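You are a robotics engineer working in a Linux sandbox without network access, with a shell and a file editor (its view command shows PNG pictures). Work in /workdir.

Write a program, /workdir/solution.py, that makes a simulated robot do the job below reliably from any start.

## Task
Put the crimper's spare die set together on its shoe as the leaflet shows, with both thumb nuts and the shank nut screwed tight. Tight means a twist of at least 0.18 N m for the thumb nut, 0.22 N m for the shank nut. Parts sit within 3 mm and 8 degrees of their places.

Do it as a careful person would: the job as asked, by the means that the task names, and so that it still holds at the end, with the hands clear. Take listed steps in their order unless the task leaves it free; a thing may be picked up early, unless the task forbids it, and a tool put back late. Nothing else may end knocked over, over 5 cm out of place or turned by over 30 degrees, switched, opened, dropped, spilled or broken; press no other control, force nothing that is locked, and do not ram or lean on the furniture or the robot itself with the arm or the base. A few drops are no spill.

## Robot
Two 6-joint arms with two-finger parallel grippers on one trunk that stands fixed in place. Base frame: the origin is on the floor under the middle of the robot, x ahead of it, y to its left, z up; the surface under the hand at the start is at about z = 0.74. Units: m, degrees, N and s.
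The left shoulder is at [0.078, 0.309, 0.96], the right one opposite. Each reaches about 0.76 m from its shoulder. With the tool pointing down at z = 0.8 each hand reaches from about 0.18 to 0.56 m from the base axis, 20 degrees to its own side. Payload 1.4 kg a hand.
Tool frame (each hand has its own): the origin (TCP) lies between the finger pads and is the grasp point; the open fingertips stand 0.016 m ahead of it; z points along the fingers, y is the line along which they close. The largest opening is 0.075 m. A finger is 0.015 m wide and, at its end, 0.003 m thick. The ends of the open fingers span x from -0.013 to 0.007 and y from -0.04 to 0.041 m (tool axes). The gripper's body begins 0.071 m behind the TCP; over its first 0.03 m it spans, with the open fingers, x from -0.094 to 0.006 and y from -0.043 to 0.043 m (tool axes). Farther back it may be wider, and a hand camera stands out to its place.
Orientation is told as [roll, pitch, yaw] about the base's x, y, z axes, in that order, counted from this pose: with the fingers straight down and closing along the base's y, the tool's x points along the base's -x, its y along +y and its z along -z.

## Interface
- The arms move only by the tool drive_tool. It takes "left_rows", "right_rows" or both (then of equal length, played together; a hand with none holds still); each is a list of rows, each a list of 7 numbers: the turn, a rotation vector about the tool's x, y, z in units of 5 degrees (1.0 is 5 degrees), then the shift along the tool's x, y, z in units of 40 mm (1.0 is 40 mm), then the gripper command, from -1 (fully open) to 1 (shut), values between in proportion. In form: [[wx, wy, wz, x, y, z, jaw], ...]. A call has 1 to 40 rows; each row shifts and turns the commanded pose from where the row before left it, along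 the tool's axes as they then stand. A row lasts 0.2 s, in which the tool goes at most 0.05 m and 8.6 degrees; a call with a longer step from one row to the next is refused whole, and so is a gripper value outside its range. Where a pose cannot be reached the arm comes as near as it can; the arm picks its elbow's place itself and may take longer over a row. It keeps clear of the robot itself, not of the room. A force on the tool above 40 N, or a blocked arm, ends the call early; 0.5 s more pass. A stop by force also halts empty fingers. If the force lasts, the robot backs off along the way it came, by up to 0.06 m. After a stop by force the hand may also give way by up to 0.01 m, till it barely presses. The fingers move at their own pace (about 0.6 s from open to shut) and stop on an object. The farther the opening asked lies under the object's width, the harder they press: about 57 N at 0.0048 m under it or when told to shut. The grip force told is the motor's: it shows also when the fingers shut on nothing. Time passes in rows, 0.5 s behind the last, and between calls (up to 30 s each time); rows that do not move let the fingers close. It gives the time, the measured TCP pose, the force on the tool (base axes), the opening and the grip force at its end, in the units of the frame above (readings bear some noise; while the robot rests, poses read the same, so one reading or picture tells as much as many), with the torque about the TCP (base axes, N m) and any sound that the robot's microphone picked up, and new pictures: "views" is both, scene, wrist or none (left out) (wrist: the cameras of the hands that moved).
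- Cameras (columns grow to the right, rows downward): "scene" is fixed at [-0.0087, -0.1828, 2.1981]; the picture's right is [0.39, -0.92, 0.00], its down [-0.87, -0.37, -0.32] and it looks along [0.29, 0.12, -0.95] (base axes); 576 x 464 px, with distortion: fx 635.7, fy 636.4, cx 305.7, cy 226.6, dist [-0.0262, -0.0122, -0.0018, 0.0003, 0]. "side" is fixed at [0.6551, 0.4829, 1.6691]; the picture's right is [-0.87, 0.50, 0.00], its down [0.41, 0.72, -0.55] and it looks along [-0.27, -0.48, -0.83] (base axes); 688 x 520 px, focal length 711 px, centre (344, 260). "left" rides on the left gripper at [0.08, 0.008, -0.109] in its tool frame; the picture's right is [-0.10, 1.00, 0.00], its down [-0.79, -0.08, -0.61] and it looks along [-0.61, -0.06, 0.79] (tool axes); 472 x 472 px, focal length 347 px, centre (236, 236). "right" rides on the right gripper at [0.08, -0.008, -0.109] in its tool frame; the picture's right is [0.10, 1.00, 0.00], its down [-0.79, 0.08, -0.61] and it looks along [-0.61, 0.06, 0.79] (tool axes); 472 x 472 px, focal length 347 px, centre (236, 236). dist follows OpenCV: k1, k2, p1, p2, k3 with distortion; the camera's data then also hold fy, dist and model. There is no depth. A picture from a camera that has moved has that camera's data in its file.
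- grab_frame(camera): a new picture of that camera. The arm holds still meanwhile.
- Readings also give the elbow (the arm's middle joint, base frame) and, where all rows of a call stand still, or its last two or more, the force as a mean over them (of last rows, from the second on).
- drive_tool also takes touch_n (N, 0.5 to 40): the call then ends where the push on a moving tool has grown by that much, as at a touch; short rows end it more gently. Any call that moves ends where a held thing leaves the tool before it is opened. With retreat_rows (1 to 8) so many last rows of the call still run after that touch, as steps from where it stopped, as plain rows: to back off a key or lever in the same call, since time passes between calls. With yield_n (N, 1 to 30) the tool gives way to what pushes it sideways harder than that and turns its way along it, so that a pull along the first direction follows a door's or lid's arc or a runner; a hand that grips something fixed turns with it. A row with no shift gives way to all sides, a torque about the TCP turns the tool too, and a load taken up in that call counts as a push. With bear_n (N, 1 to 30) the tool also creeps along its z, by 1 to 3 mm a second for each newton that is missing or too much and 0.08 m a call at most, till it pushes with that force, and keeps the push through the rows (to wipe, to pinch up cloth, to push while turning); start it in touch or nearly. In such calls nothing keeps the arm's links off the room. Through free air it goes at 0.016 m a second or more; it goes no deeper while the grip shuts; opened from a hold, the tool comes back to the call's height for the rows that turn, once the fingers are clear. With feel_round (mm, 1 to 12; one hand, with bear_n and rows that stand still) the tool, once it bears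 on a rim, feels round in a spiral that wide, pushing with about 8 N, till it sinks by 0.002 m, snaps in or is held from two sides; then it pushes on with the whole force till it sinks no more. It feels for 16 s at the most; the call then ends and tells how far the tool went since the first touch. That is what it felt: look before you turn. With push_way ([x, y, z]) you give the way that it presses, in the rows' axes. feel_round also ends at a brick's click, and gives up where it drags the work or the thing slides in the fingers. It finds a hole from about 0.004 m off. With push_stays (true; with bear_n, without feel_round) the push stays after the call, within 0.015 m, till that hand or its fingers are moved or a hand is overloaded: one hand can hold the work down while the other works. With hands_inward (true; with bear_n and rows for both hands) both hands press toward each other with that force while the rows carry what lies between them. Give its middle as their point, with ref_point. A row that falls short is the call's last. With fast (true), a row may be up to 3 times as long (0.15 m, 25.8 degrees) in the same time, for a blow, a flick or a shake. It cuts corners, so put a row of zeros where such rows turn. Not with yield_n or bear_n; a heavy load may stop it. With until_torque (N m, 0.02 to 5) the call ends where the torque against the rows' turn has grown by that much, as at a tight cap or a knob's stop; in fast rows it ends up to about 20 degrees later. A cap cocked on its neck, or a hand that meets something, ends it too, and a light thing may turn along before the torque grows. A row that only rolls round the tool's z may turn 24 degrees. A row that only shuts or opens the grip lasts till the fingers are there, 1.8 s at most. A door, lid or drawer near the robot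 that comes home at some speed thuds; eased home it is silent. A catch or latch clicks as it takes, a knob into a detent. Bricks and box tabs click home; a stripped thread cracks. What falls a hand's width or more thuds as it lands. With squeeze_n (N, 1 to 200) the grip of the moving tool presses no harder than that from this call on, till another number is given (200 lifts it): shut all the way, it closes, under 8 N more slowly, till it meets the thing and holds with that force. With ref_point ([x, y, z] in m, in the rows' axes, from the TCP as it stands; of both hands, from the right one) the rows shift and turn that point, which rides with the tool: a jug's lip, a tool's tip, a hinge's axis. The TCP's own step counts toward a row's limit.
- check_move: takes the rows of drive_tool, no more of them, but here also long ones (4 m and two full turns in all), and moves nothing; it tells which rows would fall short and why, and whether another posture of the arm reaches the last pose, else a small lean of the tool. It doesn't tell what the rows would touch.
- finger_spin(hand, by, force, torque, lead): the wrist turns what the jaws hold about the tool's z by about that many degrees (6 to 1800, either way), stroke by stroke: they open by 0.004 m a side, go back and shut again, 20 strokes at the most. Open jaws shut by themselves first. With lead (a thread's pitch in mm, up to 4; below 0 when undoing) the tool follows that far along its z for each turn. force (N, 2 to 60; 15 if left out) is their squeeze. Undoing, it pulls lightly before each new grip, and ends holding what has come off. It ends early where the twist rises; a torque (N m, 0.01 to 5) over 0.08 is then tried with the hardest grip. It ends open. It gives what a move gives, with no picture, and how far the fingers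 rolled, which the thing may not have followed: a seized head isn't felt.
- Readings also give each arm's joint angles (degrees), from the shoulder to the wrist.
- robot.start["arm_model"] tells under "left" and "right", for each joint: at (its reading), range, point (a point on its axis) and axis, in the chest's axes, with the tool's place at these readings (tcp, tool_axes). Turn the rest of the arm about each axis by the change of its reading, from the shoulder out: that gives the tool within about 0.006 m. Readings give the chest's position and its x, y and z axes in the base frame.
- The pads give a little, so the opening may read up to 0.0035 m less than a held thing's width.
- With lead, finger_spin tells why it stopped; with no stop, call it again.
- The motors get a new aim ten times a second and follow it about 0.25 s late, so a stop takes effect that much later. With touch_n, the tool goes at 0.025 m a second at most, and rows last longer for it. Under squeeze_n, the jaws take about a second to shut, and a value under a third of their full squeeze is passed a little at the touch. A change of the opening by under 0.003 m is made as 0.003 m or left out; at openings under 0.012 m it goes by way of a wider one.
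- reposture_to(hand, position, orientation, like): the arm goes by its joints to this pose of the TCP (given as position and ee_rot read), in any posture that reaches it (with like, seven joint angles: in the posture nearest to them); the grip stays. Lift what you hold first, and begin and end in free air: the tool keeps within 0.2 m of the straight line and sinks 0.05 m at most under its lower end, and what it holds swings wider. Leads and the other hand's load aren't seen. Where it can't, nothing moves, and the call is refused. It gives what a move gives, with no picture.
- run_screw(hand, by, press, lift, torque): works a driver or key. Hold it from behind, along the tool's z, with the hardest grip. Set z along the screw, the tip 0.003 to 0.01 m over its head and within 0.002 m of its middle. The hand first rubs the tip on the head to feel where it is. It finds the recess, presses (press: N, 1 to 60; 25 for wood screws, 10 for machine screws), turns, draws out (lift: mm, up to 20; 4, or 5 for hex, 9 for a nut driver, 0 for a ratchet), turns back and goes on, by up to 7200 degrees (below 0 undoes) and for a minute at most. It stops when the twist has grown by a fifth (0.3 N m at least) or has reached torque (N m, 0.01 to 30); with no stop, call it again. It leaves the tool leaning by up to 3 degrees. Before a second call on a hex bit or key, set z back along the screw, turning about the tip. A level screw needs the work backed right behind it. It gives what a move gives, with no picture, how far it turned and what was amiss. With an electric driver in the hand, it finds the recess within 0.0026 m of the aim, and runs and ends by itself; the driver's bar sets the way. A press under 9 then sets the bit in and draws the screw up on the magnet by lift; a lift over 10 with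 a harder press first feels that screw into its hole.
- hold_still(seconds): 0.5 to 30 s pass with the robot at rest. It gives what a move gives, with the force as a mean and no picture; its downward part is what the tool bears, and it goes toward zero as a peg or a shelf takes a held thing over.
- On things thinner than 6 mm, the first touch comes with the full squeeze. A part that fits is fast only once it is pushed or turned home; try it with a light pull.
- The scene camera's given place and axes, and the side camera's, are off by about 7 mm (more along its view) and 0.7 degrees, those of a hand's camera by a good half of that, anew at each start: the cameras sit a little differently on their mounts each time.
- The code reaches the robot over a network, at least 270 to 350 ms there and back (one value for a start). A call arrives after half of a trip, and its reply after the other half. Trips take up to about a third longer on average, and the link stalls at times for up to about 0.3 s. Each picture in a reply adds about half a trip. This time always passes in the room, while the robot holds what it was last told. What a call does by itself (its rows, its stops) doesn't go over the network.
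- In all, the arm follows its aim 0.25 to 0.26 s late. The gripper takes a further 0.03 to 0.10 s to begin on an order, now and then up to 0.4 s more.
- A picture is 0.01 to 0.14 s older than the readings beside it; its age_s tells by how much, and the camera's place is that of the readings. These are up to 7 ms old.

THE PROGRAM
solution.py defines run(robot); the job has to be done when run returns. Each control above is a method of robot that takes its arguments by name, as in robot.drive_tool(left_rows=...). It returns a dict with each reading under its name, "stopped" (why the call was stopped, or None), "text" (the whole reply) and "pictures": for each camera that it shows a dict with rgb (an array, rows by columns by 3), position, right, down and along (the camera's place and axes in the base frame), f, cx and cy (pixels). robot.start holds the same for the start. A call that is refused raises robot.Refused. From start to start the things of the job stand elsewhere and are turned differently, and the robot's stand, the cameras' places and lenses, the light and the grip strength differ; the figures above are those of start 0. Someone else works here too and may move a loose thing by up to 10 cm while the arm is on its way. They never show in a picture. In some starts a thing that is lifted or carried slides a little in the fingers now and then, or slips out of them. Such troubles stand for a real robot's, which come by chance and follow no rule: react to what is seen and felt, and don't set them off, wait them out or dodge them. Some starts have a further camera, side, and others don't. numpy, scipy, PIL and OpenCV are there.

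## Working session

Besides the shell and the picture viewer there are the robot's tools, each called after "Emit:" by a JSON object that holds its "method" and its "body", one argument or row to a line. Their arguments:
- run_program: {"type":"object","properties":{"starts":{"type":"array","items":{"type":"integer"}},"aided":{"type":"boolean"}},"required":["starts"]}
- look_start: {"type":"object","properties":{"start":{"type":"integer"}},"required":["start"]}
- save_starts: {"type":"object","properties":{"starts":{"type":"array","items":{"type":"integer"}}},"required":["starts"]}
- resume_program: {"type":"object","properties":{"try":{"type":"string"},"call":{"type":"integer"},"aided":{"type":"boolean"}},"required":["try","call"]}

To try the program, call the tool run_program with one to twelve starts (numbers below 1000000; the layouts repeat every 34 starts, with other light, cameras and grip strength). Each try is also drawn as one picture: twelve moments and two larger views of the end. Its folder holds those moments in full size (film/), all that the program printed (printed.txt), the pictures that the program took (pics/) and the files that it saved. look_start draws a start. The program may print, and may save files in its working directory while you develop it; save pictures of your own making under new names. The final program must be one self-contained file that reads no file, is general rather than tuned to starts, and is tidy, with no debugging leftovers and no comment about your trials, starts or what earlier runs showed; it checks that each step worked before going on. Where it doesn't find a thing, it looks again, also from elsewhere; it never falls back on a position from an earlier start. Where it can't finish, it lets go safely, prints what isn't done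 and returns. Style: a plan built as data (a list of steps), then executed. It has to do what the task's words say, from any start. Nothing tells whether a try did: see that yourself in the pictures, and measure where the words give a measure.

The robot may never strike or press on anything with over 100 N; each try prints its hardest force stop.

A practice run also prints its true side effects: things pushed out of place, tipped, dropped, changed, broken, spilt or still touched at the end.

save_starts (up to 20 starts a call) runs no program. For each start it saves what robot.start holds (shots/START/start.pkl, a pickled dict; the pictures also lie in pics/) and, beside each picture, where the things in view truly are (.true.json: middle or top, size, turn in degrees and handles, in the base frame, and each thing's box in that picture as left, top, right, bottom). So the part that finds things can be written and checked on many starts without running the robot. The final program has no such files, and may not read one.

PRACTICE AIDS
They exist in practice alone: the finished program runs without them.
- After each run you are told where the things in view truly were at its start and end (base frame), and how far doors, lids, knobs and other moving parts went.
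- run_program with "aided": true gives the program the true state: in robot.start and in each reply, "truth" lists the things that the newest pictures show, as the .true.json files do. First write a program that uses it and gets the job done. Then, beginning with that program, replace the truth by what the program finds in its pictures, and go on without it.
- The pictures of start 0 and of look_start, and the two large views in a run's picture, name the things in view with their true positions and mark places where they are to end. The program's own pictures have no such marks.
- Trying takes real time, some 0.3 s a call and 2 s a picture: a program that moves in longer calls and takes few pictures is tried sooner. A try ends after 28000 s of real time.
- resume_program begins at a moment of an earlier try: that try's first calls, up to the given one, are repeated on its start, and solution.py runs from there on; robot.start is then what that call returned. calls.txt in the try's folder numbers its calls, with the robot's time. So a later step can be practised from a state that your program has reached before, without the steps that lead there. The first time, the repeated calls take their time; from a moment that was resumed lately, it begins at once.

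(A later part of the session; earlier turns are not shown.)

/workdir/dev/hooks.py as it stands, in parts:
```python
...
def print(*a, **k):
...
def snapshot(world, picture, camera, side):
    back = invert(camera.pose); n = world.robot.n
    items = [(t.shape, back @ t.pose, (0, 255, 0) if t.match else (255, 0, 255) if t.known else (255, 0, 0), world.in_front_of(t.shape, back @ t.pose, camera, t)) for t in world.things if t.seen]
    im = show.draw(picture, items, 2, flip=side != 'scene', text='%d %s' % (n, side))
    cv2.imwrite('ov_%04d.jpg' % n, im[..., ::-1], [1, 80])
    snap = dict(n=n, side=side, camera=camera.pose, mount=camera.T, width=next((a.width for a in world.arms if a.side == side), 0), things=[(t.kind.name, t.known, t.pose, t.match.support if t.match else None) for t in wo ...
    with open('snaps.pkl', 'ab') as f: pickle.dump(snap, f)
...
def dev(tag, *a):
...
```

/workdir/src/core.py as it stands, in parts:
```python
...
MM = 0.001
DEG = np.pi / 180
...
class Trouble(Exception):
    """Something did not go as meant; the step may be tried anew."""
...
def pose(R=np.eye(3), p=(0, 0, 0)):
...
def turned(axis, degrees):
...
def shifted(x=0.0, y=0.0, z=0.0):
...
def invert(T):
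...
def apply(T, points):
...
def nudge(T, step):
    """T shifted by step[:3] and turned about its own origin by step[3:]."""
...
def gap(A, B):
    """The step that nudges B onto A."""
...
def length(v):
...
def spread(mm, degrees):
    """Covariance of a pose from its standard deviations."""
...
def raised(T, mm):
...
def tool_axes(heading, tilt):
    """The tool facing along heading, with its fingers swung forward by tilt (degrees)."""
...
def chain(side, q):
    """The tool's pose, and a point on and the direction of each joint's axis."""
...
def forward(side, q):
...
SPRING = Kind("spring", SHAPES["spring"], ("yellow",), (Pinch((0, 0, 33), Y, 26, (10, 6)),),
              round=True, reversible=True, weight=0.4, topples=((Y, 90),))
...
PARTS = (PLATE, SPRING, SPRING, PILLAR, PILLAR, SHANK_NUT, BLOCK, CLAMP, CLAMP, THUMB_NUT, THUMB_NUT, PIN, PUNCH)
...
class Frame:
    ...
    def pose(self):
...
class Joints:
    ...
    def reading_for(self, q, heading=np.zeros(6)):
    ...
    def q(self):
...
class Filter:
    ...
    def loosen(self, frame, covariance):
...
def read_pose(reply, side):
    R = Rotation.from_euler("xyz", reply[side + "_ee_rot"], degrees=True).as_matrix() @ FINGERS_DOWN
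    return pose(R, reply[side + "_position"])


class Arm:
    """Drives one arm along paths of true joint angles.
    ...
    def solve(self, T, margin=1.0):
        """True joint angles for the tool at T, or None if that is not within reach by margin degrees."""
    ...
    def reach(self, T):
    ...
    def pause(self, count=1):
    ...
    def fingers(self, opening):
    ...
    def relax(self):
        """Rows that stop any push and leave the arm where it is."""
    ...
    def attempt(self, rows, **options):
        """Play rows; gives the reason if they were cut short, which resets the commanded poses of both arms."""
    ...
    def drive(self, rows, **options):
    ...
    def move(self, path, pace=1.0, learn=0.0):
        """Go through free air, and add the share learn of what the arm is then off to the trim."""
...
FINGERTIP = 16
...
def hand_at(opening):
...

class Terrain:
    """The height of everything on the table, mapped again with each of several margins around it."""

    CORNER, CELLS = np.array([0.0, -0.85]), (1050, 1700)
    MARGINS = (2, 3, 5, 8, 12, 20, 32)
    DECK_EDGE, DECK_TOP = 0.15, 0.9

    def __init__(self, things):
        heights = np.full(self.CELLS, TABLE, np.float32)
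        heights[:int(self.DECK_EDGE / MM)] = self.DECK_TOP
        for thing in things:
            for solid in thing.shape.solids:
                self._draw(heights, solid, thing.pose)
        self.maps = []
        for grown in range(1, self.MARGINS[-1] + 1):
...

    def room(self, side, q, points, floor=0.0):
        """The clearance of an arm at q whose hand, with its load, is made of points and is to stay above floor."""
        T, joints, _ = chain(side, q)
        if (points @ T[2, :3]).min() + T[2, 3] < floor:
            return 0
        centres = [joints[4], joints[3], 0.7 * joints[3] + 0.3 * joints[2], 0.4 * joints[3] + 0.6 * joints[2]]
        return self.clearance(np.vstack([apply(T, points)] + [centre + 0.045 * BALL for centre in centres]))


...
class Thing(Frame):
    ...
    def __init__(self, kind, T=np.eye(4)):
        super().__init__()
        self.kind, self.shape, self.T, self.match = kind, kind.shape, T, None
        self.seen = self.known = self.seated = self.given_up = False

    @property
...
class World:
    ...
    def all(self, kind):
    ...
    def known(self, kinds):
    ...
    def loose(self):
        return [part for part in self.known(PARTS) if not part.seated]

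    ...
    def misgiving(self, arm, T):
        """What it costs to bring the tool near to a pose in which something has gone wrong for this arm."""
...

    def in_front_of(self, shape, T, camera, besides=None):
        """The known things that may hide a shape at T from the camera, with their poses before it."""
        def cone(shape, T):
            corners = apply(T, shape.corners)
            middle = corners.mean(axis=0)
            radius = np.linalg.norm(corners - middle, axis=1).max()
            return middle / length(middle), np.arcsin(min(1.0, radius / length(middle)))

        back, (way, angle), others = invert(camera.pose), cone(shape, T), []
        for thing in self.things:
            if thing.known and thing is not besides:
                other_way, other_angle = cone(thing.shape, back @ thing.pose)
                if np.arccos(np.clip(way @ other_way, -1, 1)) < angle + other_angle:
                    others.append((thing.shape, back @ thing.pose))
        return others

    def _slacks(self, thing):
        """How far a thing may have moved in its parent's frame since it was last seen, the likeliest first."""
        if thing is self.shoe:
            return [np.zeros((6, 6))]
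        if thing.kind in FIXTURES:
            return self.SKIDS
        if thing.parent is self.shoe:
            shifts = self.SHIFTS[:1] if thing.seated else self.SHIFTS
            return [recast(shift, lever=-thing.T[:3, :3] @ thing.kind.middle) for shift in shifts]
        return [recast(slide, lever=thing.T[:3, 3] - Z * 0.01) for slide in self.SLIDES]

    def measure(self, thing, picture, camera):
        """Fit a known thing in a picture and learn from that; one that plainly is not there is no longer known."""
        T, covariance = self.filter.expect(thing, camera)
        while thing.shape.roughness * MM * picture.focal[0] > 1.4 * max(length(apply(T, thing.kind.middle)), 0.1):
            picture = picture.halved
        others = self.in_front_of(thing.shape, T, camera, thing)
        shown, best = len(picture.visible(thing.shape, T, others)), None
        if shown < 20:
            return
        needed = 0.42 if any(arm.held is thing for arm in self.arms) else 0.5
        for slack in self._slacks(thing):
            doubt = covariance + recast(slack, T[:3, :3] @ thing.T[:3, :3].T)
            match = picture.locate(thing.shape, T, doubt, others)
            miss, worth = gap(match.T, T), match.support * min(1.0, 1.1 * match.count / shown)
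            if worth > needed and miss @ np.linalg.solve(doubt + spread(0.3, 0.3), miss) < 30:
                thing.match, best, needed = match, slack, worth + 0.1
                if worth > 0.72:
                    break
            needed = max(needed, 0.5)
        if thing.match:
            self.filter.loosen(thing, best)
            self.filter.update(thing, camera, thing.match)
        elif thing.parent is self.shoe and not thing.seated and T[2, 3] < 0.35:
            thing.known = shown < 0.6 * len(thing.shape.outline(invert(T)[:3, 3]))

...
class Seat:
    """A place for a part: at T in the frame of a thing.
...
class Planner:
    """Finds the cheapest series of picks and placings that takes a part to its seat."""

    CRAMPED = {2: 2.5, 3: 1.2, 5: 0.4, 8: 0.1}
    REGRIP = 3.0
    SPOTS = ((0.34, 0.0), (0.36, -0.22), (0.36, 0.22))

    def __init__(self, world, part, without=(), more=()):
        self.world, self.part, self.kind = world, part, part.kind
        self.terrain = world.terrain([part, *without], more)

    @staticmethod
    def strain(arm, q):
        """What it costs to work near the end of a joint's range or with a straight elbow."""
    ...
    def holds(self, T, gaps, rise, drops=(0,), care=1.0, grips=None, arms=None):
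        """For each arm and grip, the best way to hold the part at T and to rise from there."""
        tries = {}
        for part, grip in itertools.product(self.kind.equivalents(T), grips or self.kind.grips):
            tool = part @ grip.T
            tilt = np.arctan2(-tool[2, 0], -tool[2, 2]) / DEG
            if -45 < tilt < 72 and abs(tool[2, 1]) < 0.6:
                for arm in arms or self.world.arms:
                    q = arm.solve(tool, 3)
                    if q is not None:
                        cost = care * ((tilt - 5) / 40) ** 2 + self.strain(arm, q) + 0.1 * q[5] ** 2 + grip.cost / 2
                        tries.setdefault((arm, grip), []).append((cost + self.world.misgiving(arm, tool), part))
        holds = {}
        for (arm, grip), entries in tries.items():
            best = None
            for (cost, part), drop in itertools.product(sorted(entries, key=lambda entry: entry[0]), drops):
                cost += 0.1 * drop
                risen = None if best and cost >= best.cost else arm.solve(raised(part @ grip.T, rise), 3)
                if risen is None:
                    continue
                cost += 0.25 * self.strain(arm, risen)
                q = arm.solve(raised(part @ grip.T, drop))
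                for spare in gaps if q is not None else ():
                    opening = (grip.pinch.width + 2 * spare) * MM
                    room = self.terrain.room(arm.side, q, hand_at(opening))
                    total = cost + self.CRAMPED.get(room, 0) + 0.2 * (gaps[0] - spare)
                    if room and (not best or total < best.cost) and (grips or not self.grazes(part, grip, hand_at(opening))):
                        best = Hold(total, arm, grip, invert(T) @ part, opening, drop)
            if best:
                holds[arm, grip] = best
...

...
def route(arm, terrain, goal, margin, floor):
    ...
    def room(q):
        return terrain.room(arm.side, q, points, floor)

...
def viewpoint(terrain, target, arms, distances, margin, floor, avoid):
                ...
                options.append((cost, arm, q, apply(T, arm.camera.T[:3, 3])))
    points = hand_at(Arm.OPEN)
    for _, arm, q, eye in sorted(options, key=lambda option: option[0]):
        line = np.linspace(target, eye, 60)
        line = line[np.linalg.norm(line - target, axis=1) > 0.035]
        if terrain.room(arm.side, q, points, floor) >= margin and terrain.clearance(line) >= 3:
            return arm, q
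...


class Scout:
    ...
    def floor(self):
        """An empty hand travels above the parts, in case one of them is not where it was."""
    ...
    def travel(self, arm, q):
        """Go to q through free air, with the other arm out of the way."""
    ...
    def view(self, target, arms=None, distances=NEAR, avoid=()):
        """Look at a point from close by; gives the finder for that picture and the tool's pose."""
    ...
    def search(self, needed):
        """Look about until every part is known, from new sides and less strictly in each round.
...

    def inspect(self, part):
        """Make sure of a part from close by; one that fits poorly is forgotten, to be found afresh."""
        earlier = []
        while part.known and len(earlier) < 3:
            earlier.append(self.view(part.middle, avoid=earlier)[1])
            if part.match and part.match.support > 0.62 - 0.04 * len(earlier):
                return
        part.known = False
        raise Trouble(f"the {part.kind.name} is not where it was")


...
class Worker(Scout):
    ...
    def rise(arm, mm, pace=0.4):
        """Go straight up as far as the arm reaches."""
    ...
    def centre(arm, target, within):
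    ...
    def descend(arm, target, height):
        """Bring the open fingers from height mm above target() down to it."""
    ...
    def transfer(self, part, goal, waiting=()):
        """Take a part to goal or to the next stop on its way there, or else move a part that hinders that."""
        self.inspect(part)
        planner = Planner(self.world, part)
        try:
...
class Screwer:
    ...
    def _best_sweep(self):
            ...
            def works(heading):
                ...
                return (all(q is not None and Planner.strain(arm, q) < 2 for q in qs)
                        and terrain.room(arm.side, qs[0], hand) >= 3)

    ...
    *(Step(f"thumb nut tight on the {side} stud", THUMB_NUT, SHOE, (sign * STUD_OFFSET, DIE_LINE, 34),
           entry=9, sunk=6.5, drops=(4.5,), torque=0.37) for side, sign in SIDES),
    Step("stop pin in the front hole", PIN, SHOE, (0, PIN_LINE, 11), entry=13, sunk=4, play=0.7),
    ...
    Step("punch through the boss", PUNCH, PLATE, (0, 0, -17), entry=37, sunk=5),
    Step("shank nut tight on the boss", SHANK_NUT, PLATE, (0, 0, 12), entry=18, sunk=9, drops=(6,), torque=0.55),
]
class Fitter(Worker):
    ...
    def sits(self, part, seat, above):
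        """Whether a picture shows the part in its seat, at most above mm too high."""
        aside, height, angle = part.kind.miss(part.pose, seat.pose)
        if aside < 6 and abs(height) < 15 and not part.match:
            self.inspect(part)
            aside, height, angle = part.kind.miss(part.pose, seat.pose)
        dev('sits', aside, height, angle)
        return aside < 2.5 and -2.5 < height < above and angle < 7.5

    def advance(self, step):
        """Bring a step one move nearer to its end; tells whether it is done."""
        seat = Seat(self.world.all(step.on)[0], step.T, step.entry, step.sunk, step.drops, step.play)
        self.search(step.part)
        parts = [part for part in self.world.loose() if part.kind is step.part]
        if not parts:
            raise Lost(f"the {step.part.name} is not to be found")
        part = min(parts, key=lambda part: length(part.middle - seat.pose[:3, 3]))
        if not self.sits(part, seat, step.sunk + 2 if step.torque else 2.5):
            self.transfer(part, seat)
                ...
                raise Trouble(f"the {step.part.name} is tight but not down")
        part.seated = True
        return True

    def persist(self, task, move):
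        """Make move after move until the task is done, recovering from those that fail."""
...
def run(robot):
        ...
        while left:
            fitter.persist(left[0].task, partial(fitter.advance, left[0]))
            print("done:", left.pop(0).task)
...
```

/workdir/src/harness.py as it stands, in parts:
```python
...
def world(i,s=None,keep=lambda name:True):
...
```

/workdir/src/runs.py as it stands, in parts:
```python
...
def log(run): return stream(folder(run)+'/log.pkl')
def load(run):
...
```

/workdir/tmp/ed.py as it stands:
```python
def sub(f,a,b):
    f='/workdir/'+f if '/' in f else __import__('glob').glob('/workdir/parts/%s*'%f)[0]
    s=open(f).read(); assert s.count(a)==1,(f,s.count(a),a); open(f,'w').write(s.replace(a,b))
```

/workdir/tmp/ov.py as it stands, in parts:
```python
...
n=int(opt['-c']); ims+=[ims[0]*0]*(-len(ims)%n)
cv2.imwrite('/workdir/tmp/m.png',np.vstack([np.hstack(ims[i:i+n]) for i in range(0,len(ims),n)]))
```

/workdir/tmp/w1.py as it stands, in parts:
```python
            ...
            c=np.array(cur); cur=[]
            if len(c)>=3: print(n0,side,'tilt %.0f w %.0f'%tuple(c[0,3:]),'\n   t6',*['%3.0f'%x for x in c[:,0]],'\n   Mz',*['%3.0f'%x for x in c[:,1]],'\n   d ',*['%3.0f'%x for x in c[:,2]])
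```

```bash
cd /workdir && cp -r parts tmp/parts_034 && cat > tmp/e1.py <<'E'
import sys; sys.path.insert(0,'/workdir/tmp')
from ed import sub
# --- deck
sub('55', '''    DECK_EDGE, DECK_TOP = 0.15, 0.9
''', '''    DECK_EDGE, DECK_GUARD, DECK_TOP = 0.15, 0.172, 0.885
''')
sub('55', '''    def room(self, side, q, points, floor=0.0):
        """The clearance of an arm at q whose hand, with its load, is made of points and is to stay above floor."""
        T, joints, _ = chain(side, q)
        if (points @ T[2, :3]).min() + T[2, 3] < floor:
            return 0
''', '''    def room(self, arm, q, points, floor=0.0):
        """The clearance of an arm at q whose hand, with its load, is made of points and is to stay above floor."""
        T, joints, _ = chain(arm.side, q)
        if (points @ T[2, :3]).min() + T[2, 3] < floor or T[0, 3] < 0.4 and self.guarded(arm, q):
            return 0
''')
sub('55', '''    def room(self, arm, q''', '''    def guarded(self, arm, q):
        """Whether the robot, going by its own readings, would keep the hand from coming so near to its deck."""
        x, _, z = apply(forward(arm.side, arm.joints.reading_for(q)), OPEN_HAND).T
        return ((x < self.DECK_GUARD) & (z < self.DECK_TOP)).any()

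    def room(self, arm, q''')
sub('55', '''

class Terrain:''', '''

OPEN_HAND = hand_at(Arm.OPEN)


class Terrain:''')
sub('70', 'self.terrain.room(arm.side, q,', 'self.terrain.room(arm, q,')
sub('75', 'return terrain.room(arm.side, q, points, floor)', 'return terrain.room(arm, q, points, floor)')
sub('75', '''    points = hand_at(Arm.OPEN)
''', '')
sub('75', 'terrain.room(arm.side, q, points, floor) >= margin', 'terrain.room(arm, q, OPEN_HAND, floor) >= margin')
sub('85', 'terrain.room(arm.side, qs[0], hand)', 'terrain.room(arm, qs[0], hand)')
# --- holds that have failed again and again are out
sub('70', '''                    q = arm.solve(tool, 3)
                    if q is not None:
                        cost = care * ((tilt - 5) / 40) ** 2 + self.strain(arm, q) + 0.1 * q[5] ** 2 + grip.cost / 2
                        tries.setdefault((arm, grip), []).append((cost + self.world.misgiving(arm, tool), part))
''', '''                    q = arm.solve(tool, 3)
                    if q is not None and (doubt := self.world.misgiving(arm, tool)) < self.HOPELESS:
                        cost = care * ((tilt - 5) / 40) ** 2 + self.strain(arm, q) + 0.1 * q[5] ** 2 + grip.cost / 2
                        tries.setdefault((arm, grip), []).append((cost + doubt, part))
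''')
sub('70', '    REGRIP = 3.0\n', '    REGRIP, HOPELESS = 3.0, 5.0\n')
sub('80', '''                part.known = False
                raise
''', '''                part.known, self.world.mishaps = False, []
                raise
''')
# --- seats
sub('60', '''        self.kind, self.shape, self.T, self.match = kind, kind.shape, T, None
        self.seen = self.known = self.seated = self.given_up = False
''', '''        self.kind, self.shape, self.T, self.match, self.seat = kind, kind.shape, T, None, None
        self.seen = self.known = self.given_up = False
''')
sub('60', 'if not part.seated]', 'if not part.seat]')
sub('60', 'if thing.seated else', 'if thing.seat else')
sub('60', 'not thing.seated and', 'not thing.seat and')
sub('dev/hooks.py', 'seated=[t.seated for', 'seated=[bool(t.seat) for')
sub('78', '''    def inspect(self, part):
        """Make sure of a part from close by; one that fits poorly is forgotten, to be found afresh."""
        earlier = []
        while part.known and len(earlier) < 3:
            earlier.append(self.view(part.middle, avoid=earlier)[1])
            if part.match and part.match.support > 0.62 - 0.04 * len(earlier):
                return
        part.known = False
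''', '''    def inspect(self, part, earlier):
        """Make sure of a part from close by, unlike from the poses in earlier, which this adds to.

        A loose part that fits poorly is forgotten, to be found afresh.
        """
        for needed in (0.58, 0.54, 0.5):
            if part.known:
                earlier.append(self.view(part.middle, avoid=earlier)[1])
                if part.match and part.match.support > needed:
                    return
        part.known = bool(part.seat)
''')
sub('80', 'self.inspect(part)', 'self.inspect(part, [])')
sub('90', '''        """Whether a picture shows the part in its seat, at most above mm too high."""
        aside, height, angle = part.kind.miss(part.pose, seat.pose)
        if aside < 6 and abs(height) < 15 and not part.match:
            self.inspect(part)
            aside, height, angle = part.kind.miss(part.pose, seat.pose)
        dev('sits', aside, height, angle)
        return aside < 2.5 and -2.5 < height < above and angle < 7.5

    def advance(self, step):
        """Bring a step one move nearer to its end; tells whether it is done."""
        seat = Seat(self.world.all(step.on)[0], step.T, step.entry, step.sunk, step.drops, step.play)
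        self.search(step.part)
        parts = [part for part in self.world.loose() if part.kind is step.part]
''', '''        """Whether the part is down in its seat, at most above mm too high; in doubt it is looked at from other sides."""
        earlier = [arm.pose for arm in self.busy]
        for look in range(3):
            if look:
                self.world.unsettle(part, 3)
                self.inspect(part, earlier)
            aside, height, angle = part.kind.miss(part.pose, seat.pose)
            dev('sits', aside, height, angle)
            if aside > 6 or abs(height) > 15:
                break
            if part.match and -2.5 < height < above and angle < 7.5:
                return True
        return False

    def advance(self, step, seat):
        """Bring a step one move nearer to its end; tells whether it is done."""
        self.search(step.part)
        parts = [part for part in self.world.known([step.part]) if part.seat in (None, seat)]
''')
sub('90', '''        if not self.sits(part, seat, step.sunk + 2 if step.torque else 2.5):''', '''        if not part.seat and not self.sits(part, seat, step.sunk + 2 if step.torque else 2.5):''')
sub('90', '''        part.seated = True
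        return True
''', '''        part.seat = seat
        return True

    def carry_out(self, step):
        seat = Seat(self.world.all(step.on)[0], step.T, step.entry, step.sunk, step.drops, step.play)
        self.persist(step.task, partial(self.advance, step, seat))
''')
sub('90', 'fitter.persist(left[0].task, partial(fitter.advance, left[0]))', 'fitter.carry_out(left[0])')
sub('90', 'torque=0.37', 'torque=0.33')
sub('90', 'torque=0.55', 'torque=0.45')
sub('60', '''    def in_front_of(self''', '''    def unsettle(self, part, height):
        """Allow for a part having moved within its play, and up or down by about height mm."""
        self.filter.loosen(part, spread((0.6, 0.6, height), (0.5, 0.5, 0 if part.kind.round else 0.5)))

    def in_front_of(self''')
E
python tmp/e1.py && cat > parts/85_screwing.py <<'E'


# ------------------------------------------------------------------ screwing

class Screwer:
    """Turns a nut that stands on its thread, stroke by stroke, about the upright through it."""

    OVERLAP, SPARE, DRAG, CAUGHT = {"thumb nut": (14, 6.5), "shank nut": (23, 11)}, 6, 0.14, 3.5

    def __init__(self, worker, nut, seat):
        self.worker, self.world, self.nut, self.seat = worker, worker.world, nut, seat
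        self.pinch = nut.kind.pinches[0]
        self.opening = (self.pinch.width + 2 * self.SPARE) * MM
        self.arm, self.tilt, self.first, self.last = self._best_sweep()

    def tool(self, heading, tilt):
        top, overlap = self.OVERLAP[self.nut.kind.name]
        R = tool_axes(heading, tilt)
        return pose(R, self.nut.pose[:3, 3] + (Z * (top - overlap) - R @ (tilt / 15, 0, FINGERTIP)) * MM)

    def _best_sweep(self):
        """The arm, tilt and headings that give long strokes without much tilt."""
        terrain, hand, sweeps = self.world.terrain(without=[self.nut]), hand_at(self.opening), []
        for arm, tilt in itertools.product(self.world.arms, range(0, 51, 10)):
            def works(heading):
                qs = [arm.solve(raised(self.tool(heading, tilt), height), 5) for height in (6, -4, 30)]
                return (all(q is not None and Planner.strain(arm, q) < 2 for q in qs)
                        and terrain.room(arm, qs[0], hand) >= 3)

            for possible, run in itertools.groupby(range(150, -151, -10), works):
                headings = list(run)
                if possible:
                    extra = max(0, headings[0] - headings[-1] - 160) / 2
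                    first, last = headings[0] - extra, headings[-1] + extra
                    doubt = max(self.world.misgiving(arm, self.tool(heading, tilt)) for heading in headings)
                    sweeps.append((first - last - 1.2 * tilt - 5 * doubt, arm, tilt, first, last))
        best = max(sweeps, key=lambda sweep: sweep[0], default=None)
        if best is None or best[3] - best[4] < 20:
            raise Trouble(f"no room to turn the {self.nut.kind.name}")
        return best[1:]

    def path(self, start, end, height=0.0):
        return [self.arm.reach(raised(self.tool(heading, self.tilt), height))
                for heading in np.linspace(start, end, int(abs(end - start) / 6.5) + 2)[1:]]

    def target(self):
        return self.tool(self.first, self.tilt)

    def sight(self):
        """Look at the nut; once it has run down its thread a little, it is there to stay."""
        self.world.unsettle(self.nut, 0.8)
        if self.seat.on is not self.world.shoe:
            self.world.unsettle(self.seat.on, 0.3)
        self.world.look(self.arm)
        aside, height, _ = self.nut.kind.miss(self.nut.pose, self.seat.pose)
        if self.nut.match and aside < 6 and height < self.CAUGHT:
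            self.nut.seat = self.seat
        if not self.nut.known:
            raise Trouble(f"the {self.nut.kind.name} is not on its thread")

    @property
    def heading(self):
        across = self.arm.pose[:3, 1]
        return np.arctan2(-across[0], across[1]) / DEG

    @property
    def twist(self):
        return self.arm.reply[self.arm.side + "_wrist_torque"][2]

    @property
    def astray(self):
        """Whether the fingers are rolling off the nut, as they do when it no longer turns with them."""
        return length(gap(self.arm.pose, self.tool(self.heading, self.tilt))[:2]) > 6 * MM

    def come_down(self, look):
        """Bring the open fingers down round the nut, at the first heading."""
        arm = self.arm
        for again in range(3):
            arm.move([arm.reach(raised(self.target(), height)) for height in (12, 8)], 0.5, 0.6)
            if look or again:
                self.sight()
            self.worker.centre(arm, self.target, 2)
            self.worker.descend(arm, self.target, 8)
            miss = gap(arm.pose, self.target())[:3] / MM
            dev('\nz', gap(self.nut.pose, self.seat.pose)[2] / MM, 'take', miss)
            if length(miss[:2]) < 3.5 and miss[2] < 3:
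                return
            self.worker.rise(arm, 20)
        raise Trouble(f"the fingers do not get round the {self.nut.kind.name}")

    def grip(self):
        return self.arm.relax() + self.arm.pause() + self.arm.fingers(0.0) + self.arm.pause(2)

    def check_grip(self):
        if not self.arm.gripping:
            raise Trouble(f"the fingers have come off the {self.nut.kind.name}")

    def stroke(self, rows, start):
        """After these rows, turn from heading start to the end of the sweep; tells whether the nut held back.

        The twist is read at uneven steps, as it dips each time the fingers slip over a corner of a tight nut.
        """
        arm = self.arm
        for end in [self.last + left for left in (124, 87, 50, 13, 0) if self.last + left < start - 5]:
            stopped = arm.attempt(rows + arm.rows(self.path(start, end), 1.0, 1.0) + arm.pause(),
                                  squeeze_n=40, until_torque=0.25)
            dev('e', length(gap(arm.pose, self.tool(self.heading, self.tilt))[:2]) / MM, round(self.twist * 100))
            self.check_grip()
            if stopped or self.twist > self.DRAG or self.astray:
                return True
            rows, start = [], end
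        return False

    def wring(self, torque):
        """Grip hard and turn by small steps for as long as the nut holds back; tells whether it did with that torque."""
        arm = self.arm
        arm.drive(self.grip(), squeeze_n=200)
        start, about, twists = forward(arm.side, arm.wanted), shifted(*self.nut.pose[:3, 3]), []
        for angle in np.arange(2.5, min(self.first - self.last, 60), 2.5):
            self.check_grip()
            arm.drive(arm.rows([arm.reach(about @ turned(Z, -angle) @ invert(about) @ start)], 1.0, 1.0) + arm.pause(2))
            dev('w', self.heading, self.twist * 100)
            twists.append(self.twist)
            if len(twists) > 1 and np.mean(twists[-2:]) > torque:
                return True
            if self.astray or len(twists) > 4 and max(twists[-5:]) < self.DRAG:
                break
        return False

    def let_go(self):
        arm, heading = self.arm, self.heading
        return arm.relax() + arm.pause() + arm.fingers(self.opening) + arm.pause() + arm.rows(self.path(heading, heading, 14))

    def tighten(self, torque):
        arm, held_back = self.arm, bool(self.nut.seat)
        dev('\nSCREW', arm.side, 'tilt', self.tilt, 'sweep', self.first, self.last)
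        self.worker.travel(arm, arm.reach(raised(self.target(), 27)))
        arm.opening, arm.pinch = self.opening, self.pinch
        for count in range(int(14 * 360 / (self.first - self.last))):
            self.come_down(held_back or count % 2 == 0)
            if not held_back:
                held_back = self.stroke(self.grip(), self.first)
            elif self.wring(torque):
                arm.drive(self.let_go())
                self.worker.rise(arm, 15)
                return self.sight()
            elif self.twist < self.DRAG and not self.astray:
                held_back = self.stroke([], self.heading)
            arm.drive(self.let_go() + arm.rows(self.path(self.heading, self.first, 17)), squeeze_n=200)
        raise Trouble(f"the {self.nut.kind.name} does not come tight")
E
python build.py dev/hooks.py; cat tmp/h1.py; cat tmp/s1.py
```

```text
import sys; sys.path.insert(0,'/workdir/src')
from runs import *
import pickle
np.set_printoptions(linewidth=220, suppress=True, precision=1)
kinds={k.name:k for k in PARTS}
rows=[]
for run in sys.argv[1:]:
    snaps=load(run); prev=None
    for n,s in sorted(snaps.items()):
        held=[i for i,h in enumerate(s['held']) if h] if 'held' in s else []
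        if not held or s['side']=='scene': prev=None; continue
        i=held[0]; kind=kinds[s['things'][i][0]]; T=invert(s['camera'])@s['things'][i][2]
        if prev is not None and prev[0]==i:
            E=prev[1]; pic=picture(s); inTool=s['mount']@E
            while kind.shape.roughness*MM*pic.focal[0]>1.4*max(length(apply(E,kind.middle)),.1): pic=pic.halved
            out=[]
            for slide in World.SLIDES:
                slack=recast(slide,lever=inTool[:3,3]-Z*.01)
                doubt=spread(.2,.3)+recast(slack,E[:3,:3]@inTool[:3,:3].T)
                m=pic.locate(kind.shape,E,doubt)
                g=gap(m.T,E); miss=kind.miss(s['camera']@m.T,s['camera']@E) if False else None
                out.append((m.support,m.count,length(apply(m.T,kind.middle)-apply(E,kind.middle))/MM,np.degrees(np.arccos(np.clip(m.T[:3,2]@E[:3,2],-1,1)))))
            rows.append((run,n,kind.name,out))
        prev=(i,T)
pickle.dump(rows,open('tmp/h1.pkl','wb'))
for run,n,name,out in rows:
    if out[0][0]<=.72 and max(o[0] for o in out[1:])>out[0][0]+.05 or out[0][0]<.5: print(run,n,name,' | '.join('%.2f %d %.1fmm %.0fd'%o for o in out))
import collections
d=collections.defaultdict(list)
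for run,n,name,out in rows: d[name].append(out[0][0])
for k,v in d.items(): print(k,len(v),np.percentile(v,[0,10,50,90])*100)
import re,glob,collections,numpy as np
D=collections.defaultdict(list)
for f in sorted(glob.glob('/workdir/runs/03[2-9]_start*/dev.txt')+glob.glob('/workdir/runs/02[4-7]_start*/dev.txt')):
    t=open(f).read()
    for m in re.finditer(r'PICK ([a-z ]+?) (left|right) \w+ tilt (-?\d+)[^\n]*\n+\[(\d+)\] place (\w+) [^\[]*slid \[([^\]]*)\]([^\n]*)',t):
        v=np.array(m.group(6).split(),float); D[m.group(1)].append((v,f.split('/')[-2].replace('_start','_'),m.group(4),int(m.group(3)),m.group(7).count('over'),m.group(5)))
for k,L in D.items():
    V=np.array([l[0] for l in L]); print(k,len(L),'|x|,|z| p90',np.percentile(abs(V[:,[0,2]]),90,axis=0).round(1),'ry p50/p90',np.percentile(abs(V[:,4]),[50,90]).round(1))
    print('   ','; '.join('%s:%s t%d ry%.0f z%.0f n%d%s'%(l[1],l[2],l[3],l[0][4],l[0][2],l[4],'' if l[5]=='direct' else 'v') for l in L if abs(l[0][4])>3 or abs(l[0][2])>4 or l[4]>1))
```

```bash
cd /workdir && python build.py >/dev/null; (time python tmp/h1.py 032_3 033_134 033_104) 2>&1 | tail -40; python - <<'E'
import sys; sys.path.insert(0,'/workdir/tmp')
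from ed import sub
sub('60','SLIDES = (spread((0.3, 0.05, 0.3), (0.2, 0.7, 0.2)), spread((3, 0.1, 3), (1.5, 6, 1.5)), spread((7, 0.5, 7), (5, 20, 5)))','SLIDES = (spread((0.3, 0.05, 0.3), (0.2, 0.4, 0.2)), spread((2.5, 0.1, 2.5), (1, 2, 1)), spread((6, 0.5, 6), (2, 5, 2)))')
sub('80','spread((0.8, 0.3, 0.8), (1, 2, 1))','spread((0.8, 0.3, 0.8), (0.7, 1, 0.7))')
E
python build.py >/dev/null; python tmp/h1.py 032_3 033_134 033_104 | tail -40; python tmp/s1.py
```

```text
032_3 60 die block 0.52 215 0.2mm 0d | 0.59 214 1.1mm 1d | 0.59 214 1.1mm 1d
032_3 124 clamp 0.65 108 0.3mm 1d | 0.69 108 0.3mm 2d | 0.89 69 15.1mm 14d
032_3 127 clamp 0.21 69 0.4mm 1d | 0.64 69 2.6mm 5d | 0.86 73 14.3mm 10d
033_134 205 clamp 0.61 97 0.1mm 0d | 0.62 97 0.6mm 1d | 0.75 90 5.1mm 15d
033_134 670 spring 0.65 120 0.6mm 0d | 0.69 119 1.7mm 2d | 0.71 125 3.2mm 14d
033_104 59 die block 0.54 199 0.2mm 0d | 0.61 198 0.8mm 2d | 0.55 199 0.8mm 0d
033_104 1321 spring 0.68 117 0.1mm 0d | 0.71 118 2.6mm 1d | 0.75 117 6.1mm 2d
033_104 1337 spring 0.66 117 0.2mm 0d | 0.70 121 4.4mm 1d | 0.72 121 6.9mm 1d
033_104 1567 shank nut 0.49 208 0.1mm 0d | 0.50 208 0.1mm 0d | 0.51 209 0.1mm 0d
die block 12 [52.3 53.7 62.  77.4]
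clamp 43 [20.9 65.2 81.8 86.6]
punch plate 9 [66.2 66.4 67.5 68.5]
thumb nut 12 [53.1 53.8 63.1 76. ]
stop pin 6 [70.1 70.2 72.9 82.8]
pillar 12 [73.2 76.7 82.1 84.5]
spring 43 [61.5 65.7 68.  71.7]
punch 6 [62.6 63.7 69.7 73.7]
shank nut 9 [49.4 55.2 68.7 74.9]

real	0m35.446s
user	0m34.962s
sys	0m0.451s
032_3 60 die block 0.53 215 0.3mm 0d | 0.59 214 1.0mm 1d | 0.55 215 1.1mm 0d
032_3 124 clamp 0.51 106 0.1mm 0d | 0.69 108 0.3mm 2d | 0.69 108 0.4mm 2d
032_3 127 clamp 0.20 69 0.5mm 0d | 0.53 78 9.8mm 2d | 0.84 75 14.2mm 10d
033_134 205 clamp 0.61 97 0.1mm 0d | 0.63 102 0.7mm 1d | 0.74 85 5.1mm 15d
033_104 59 die block 0.53 199 0.2mm 0d | 0.55 199 0.7mm 0d | 0.62 196 0.9mm 2d
033_104 1305 spring 0.66 117 0.0mm 0d | 0.66 118 0.1mm 0d | 0.72 119 6.1mm 1d
033_104 1318 spring 0.69 117 0.1mm 0d | 0.69 118 0.5mm 0d | 0.75 121 6.6mm 1d
033_104 1321 spring 0.68 117 0.1mm 0d | 0.70 119 2.1mm 0d | 0.75 116 5.8mm 1d
033_104 1337 spring 0.65 116 0.2mm 0d | 0.68 120 2.3mm 0d | 0.73 121 6.7mm 1d
033_104 1375 spring 0.67 117 0.3mm 0d | 0.68 116 1.1mm 1d | 0.75 119 6.5mm 1d
033_104 1377 spring 0.68 117 0.1mm 0d | 0.69 116 0.8mm 0d | 0.74 119 6.6mm 1d
033_104 1567 shank nut 0.49 208 0.1mm 0d | 0.51 208 0.1mm 0d | 0.51 208 0.1mm 0d
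die block 12 [52.6 53.5 61.9 77.4]
clamp 43 [20.3 64.5 81.6 86.6]
punch plate 9 [66.4 66.4 67.6 68.5]
thumb nut 12 [53.3 54.5 63.5 76. ]
stop pin 6 [69.1 69.6 73.  82.9]
pillar 12 [72.9 76.6 82.1 84.5]
spring 43 [61.8 65.7 68.1 71.7]
punch 6 [62.3 63.4 69.8 73.7]
shank nut 9 [49.4 55.  68.6 74.9]
die block 25 |x|,|z| p90 [1.8 1. ] ry p50/p90 [0.6 1.1]
    
clamp 50 |x|,|z| p90 [2.6 1.6] ry p50/p90 [0.4 1. ]
    024_0:123 t30 ry0 z1 n3; 024_5:151 t39 ry-0 z1 n2; 032_26:181 t50 ry7 z-3 n1; 032_3:120 t40 ry1 z-1 n5; 033_107:116 t35 ry1 z-0 n4; 033_107:261 t50 ry0 z-1 n2; 033_121:104 t10 ry-1 z0 n2; 033_127:167 t35 ry-4 z1 n1v
thumb nut 36 |x|,|z| p90 [2.6 1.4] ry p50/p90 [0.4 1.2]
    024_8:389 t0 ry1 z-0 n2; 033_107:309 t55 ry0 z2 n2; 033_3:367 t56 ry-0 z4 n1
stop pin 18 |x|,|z| p90 [2.9 1.3] ry p50/p90 [0.4 1.1]
    
pillar 32 |x|,|z| p90 [2.6 1.7] ry p50/p90 [0.3 0.9]
    
spring 55 |x|,|z| p90 [2.9 3.6] ry p50/p90 [0.6 5. ]
    024_5:336 t9 ry4 z2 n1v; 024_5:368 t10 ry5 z1 n1v; 024_5:475 t1 ry4 z-2 n1v; 024_8:885 t10 ry-3 z-4 n1v; 024_8:977 t10 ry-3 z8 n1v; 033_104:1231 t15 ry4 z-0 n1v; 033_104:1290 t40 ry9 z-3 n4; 033_104:1373 t40 ry8 z-4 n4; 033_104:1457 t45 ry4 z-4 n1; 033_107:847 t40 ry9 z-2 n4; 033_116:624 t60 ry-6 z7 n1; 033_121:600 t25 ry2 z-3 n2; 033_134:668 t30 ry20 z-6 n4
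punch plate 21 |x|,|z| p90 [3.6 1.7] ry p50/p90 [0.3 0.7]
    
punch 16 |x|,|z| p90 [1.  0.9] ry p50/p90 [0.1 0.4]
    032_9:644 t30 ry0 z-0 n2
shank nut 28 |x|,|z| p90 [2.1 2.5] ry p50/p90 [0.4 0.7]
    032_9:721 t-37 ry1 z5 n1; 033_107:1191 t40 ry-1 z0 n4; 033_116:859 t25 ry1 z-0 n2
```

```bash
cd /workdir && cat > tmp/h2.py <<'E'
"""first looks at held parts against what was known at the grasp"""
import sys; sys.path.insert(0,'/workdir/src')
from runs import *
np.set_printoptions(linewidth=220, suppress=True, precision=1)
kinds={k.name:k for k in PARTS}; cases=[]
for d in sorted(glob.glob('/workdir/runs/03[23]_start*')):
    run=d.split('/')[-1].replace('_start','_'); snaps=load(run); L=log(run); prev=None; case=None
    def reading(n,side):
        while side+'_position' not in L[n][2]: n-=1
        return read_pose(L[n][2],side)
    for n,s in sorted(snaps.items()):
        held=[i for i,h in enumerate(s['held']) if h]
        if s['side']=='scene': continue
        if not held: prev=s; case=None; continue
        i=held[0]; kind=kinds[s['things'][i][0]]; side=s['side']
        if case is None and prev is not None and prev['side']==side:
            g=next(k for k in range(prev['n'],n) if L[k][1].get('squeeze_n')==200)
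            tool0=prev['camera']@invert(prev['mount']); R0=reading(prev['n'],side); Rg=reading(g-1,side)
            tool=nudge(tool0,gap(Rg,R0)); P=prev['things'][i][2]
            case=dict(run=run,n=n,kind=kind.name,tool=tool,P=P,looks=[]); cases.append(case)
        if case is not None: case['looks'].append(s|dict(i=i))
pickle.dump(cases,open('tmp/h2.pkl','wb'))
for c in cases:
    if c['kind']=='spring':
        s=c['looks'][0]; T=s['mount']@invert(s['camera'])@s['things'][s['i']][2]; E=invert(c['tool'])@c['P']; W=c['tool']@T
        if W[:3,2]@c['P'][:3,2]<0: W=W@shifted(*2*SPRING.middle)@turned(Y,180)
        print(c['run'],c['n'],'tilt %.0f'%np.degrees(np.arccos(-c['tool'][2,2])),'lean before %.1f after %.1f'%(np.degrees(np.arccos(abs(c['P'][2,2]))),np.degrees(np.arccos(abs(W[2,2])))),'z0 %.1f'%(apply(c['P'],SPRING.middle)[2]*1000-762.5),'mid',(apply(W,SPRING.middle)-apply(c['P'],SPRING.middle))/MM,len(c['looks']))
E
python tmp/h2.py
```

```text
032_17 573 tilt 10 lean before 0.2 after 0.9 z0 0.4 mid [-0.4 -0.   0.4] 4
032_17 606 tilt 20 lean before 0.3 after 2.5 z0 -0.1 mid [-0.2  0.1  0.7] 4
032_26 598 tilt 37 lean before 1.2 after 1.3 z0 -0.0 mid [0.5 0.8 1.2] 4
032_26 634 tilt 24 lean before 0.2 after 0.6 z0 0.4 mid [ 1.3 -1.2  1.9] 4
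032_30 696 tilt 22 lean before 3.2 after 1.7 z0 0.3 mid [ 0.6 -0.4  0.4] 4
032_30 728 tilt 39 lean before 0.7 after 2.2 z0 0.6 mid [-0.7  0.2  0.3] 4
032_8 677 tilt 20 lean before 0.4 after 0.8 z0 0.6 mid [ 0.5  1.1 -0.1] 4
032_8 713 tilt 5 lean before 0.9 after 0.6 z0 2.0 mid [ 0.3 -0.4  0.2] 4
032_9 540 tilt 19 lean before 0.4 after 1.0 z0 1.0 mid [-0.1  1.1 -0.4] 4
032_9 579 tilt 9 lean before 1.0 after 0.9 z0 0.9 mid [-0.6  1.1  0.2] 4
033_104 1195 tilt 34 lean before 0.7 after 1.8 z0 1.4 mid [-0.6  0.5  0.3] 4
033_104 1231 tilt 15 lean before 0.3 after 3.8 z0 0.2 mid [-0.1 -1.3  0.8] 4
033_104 1260 tilt 30 lean before 0.8 after 0.5 z0 1.7 mid [-0.3  0.7 -0.9] 2
033_104 1290 tilt 40 lean before 0.5 after 9.2 z0 0.8 mid [-0.6 -0.4  1. ] 10
033_104 1373 tilt 40 lean before 0.5 after 8.0 z0 0.7 mid [-0.3 -0.7  0.7] 10
033_104 1457 tilt 45 lean before 0.5 after 3.8 z0 0.6 mid [-2.8 -1.2  2.1] 4
033_107 804 tilt 25 lean before 0.2 after 1.5 z0 1.0 mid [-0.5  0.5  0.3] 4
033_107 847 tilt 39 lean before 0.5 after 9.7 z0 0.2 mid [ 2.1 -0.6  2.7] 10
033_107 928 tilt 40 lean before 0.4 after 1.0 z0 0.8 mid [-0.8  0.4 -0.7] 4
033_114 705 tilt 25 lean before 0.3 after 0.6 z0 0.6 mid [-0.8 -0.   0.5] 4
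033_114 744 tilt 40 lean before 0.2 after 0.4 z0 0.5 mid [ 0.2 -0.1  0. ] 4
033_116 584 tilt 20 lean before 0.4 after 0.7 z0 0.0 mid [-0.1  0.5  1.6] 4
033_116 624 tilt 60 lean before 0.5 after 6.1 z0 -1.7 mid [ 4.3  2.1 -4.3] 4
033_121 565 tilt 5 lean before 0.3 after 0.4 z0 0.4 mid [ 0.5 -0.1  0.2] 4
033_121 600 tilt 25 lean before 0.2 after 2.1 z0 0.3 mid [-0.7  2.3  1.4] 6
033_123 505 tilt 6 lean before 0.4 after 0.5 z0 0.4 mid [ 0.3 -1.2  0.2] 4
033_123 539 tilt 14 lean before 0.8 after 0.8 z0 -0.2 mid [ 0.4 -1.2 -0.3] 4
033_127 761 tilt 25 lean before 0.3 after 2.0 z0 0.8 mid [0.3 0.7 0.4] 4
033_127 804 tilt 35 lean before 0.2 after 1.2 z0 1.2 mid [-0.4  0.6  0.6] 4
033_134 632 tilt 15 lean before 0.6 after 1.1 z0 0.5 mid [-0.5  1.  -0.4] 4
033_134 668 tilt 30 lean before 0.5 after 20.6 z0 -0.9 mid [0.9 0.3 1. ] 10
033_134 737 tilt 5 lean before 0.3 after 0.4 z0 -0.0 mid [0.3 0.  0.3] 4
033_3 706 tilt 15 lean before 0.2 after 0.8 z0 0.4 mid [ 0.5  0.9 -0.2] 4
033_3 740 tilt 35 lean before 0.9 after 0.7 z0 2.0 mid [ 0.4  0.7 -1. ] 4
```

```bash
cd /workdir && python tmp/ov.py 033_104:1290 033_134:668 033_107:847 033_116:624 033_114:744 033_127:804 -b 250,250,700,750 -c 3 -s 1.0; python build.py dev/hooks.py
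```

```text
(no output)
```

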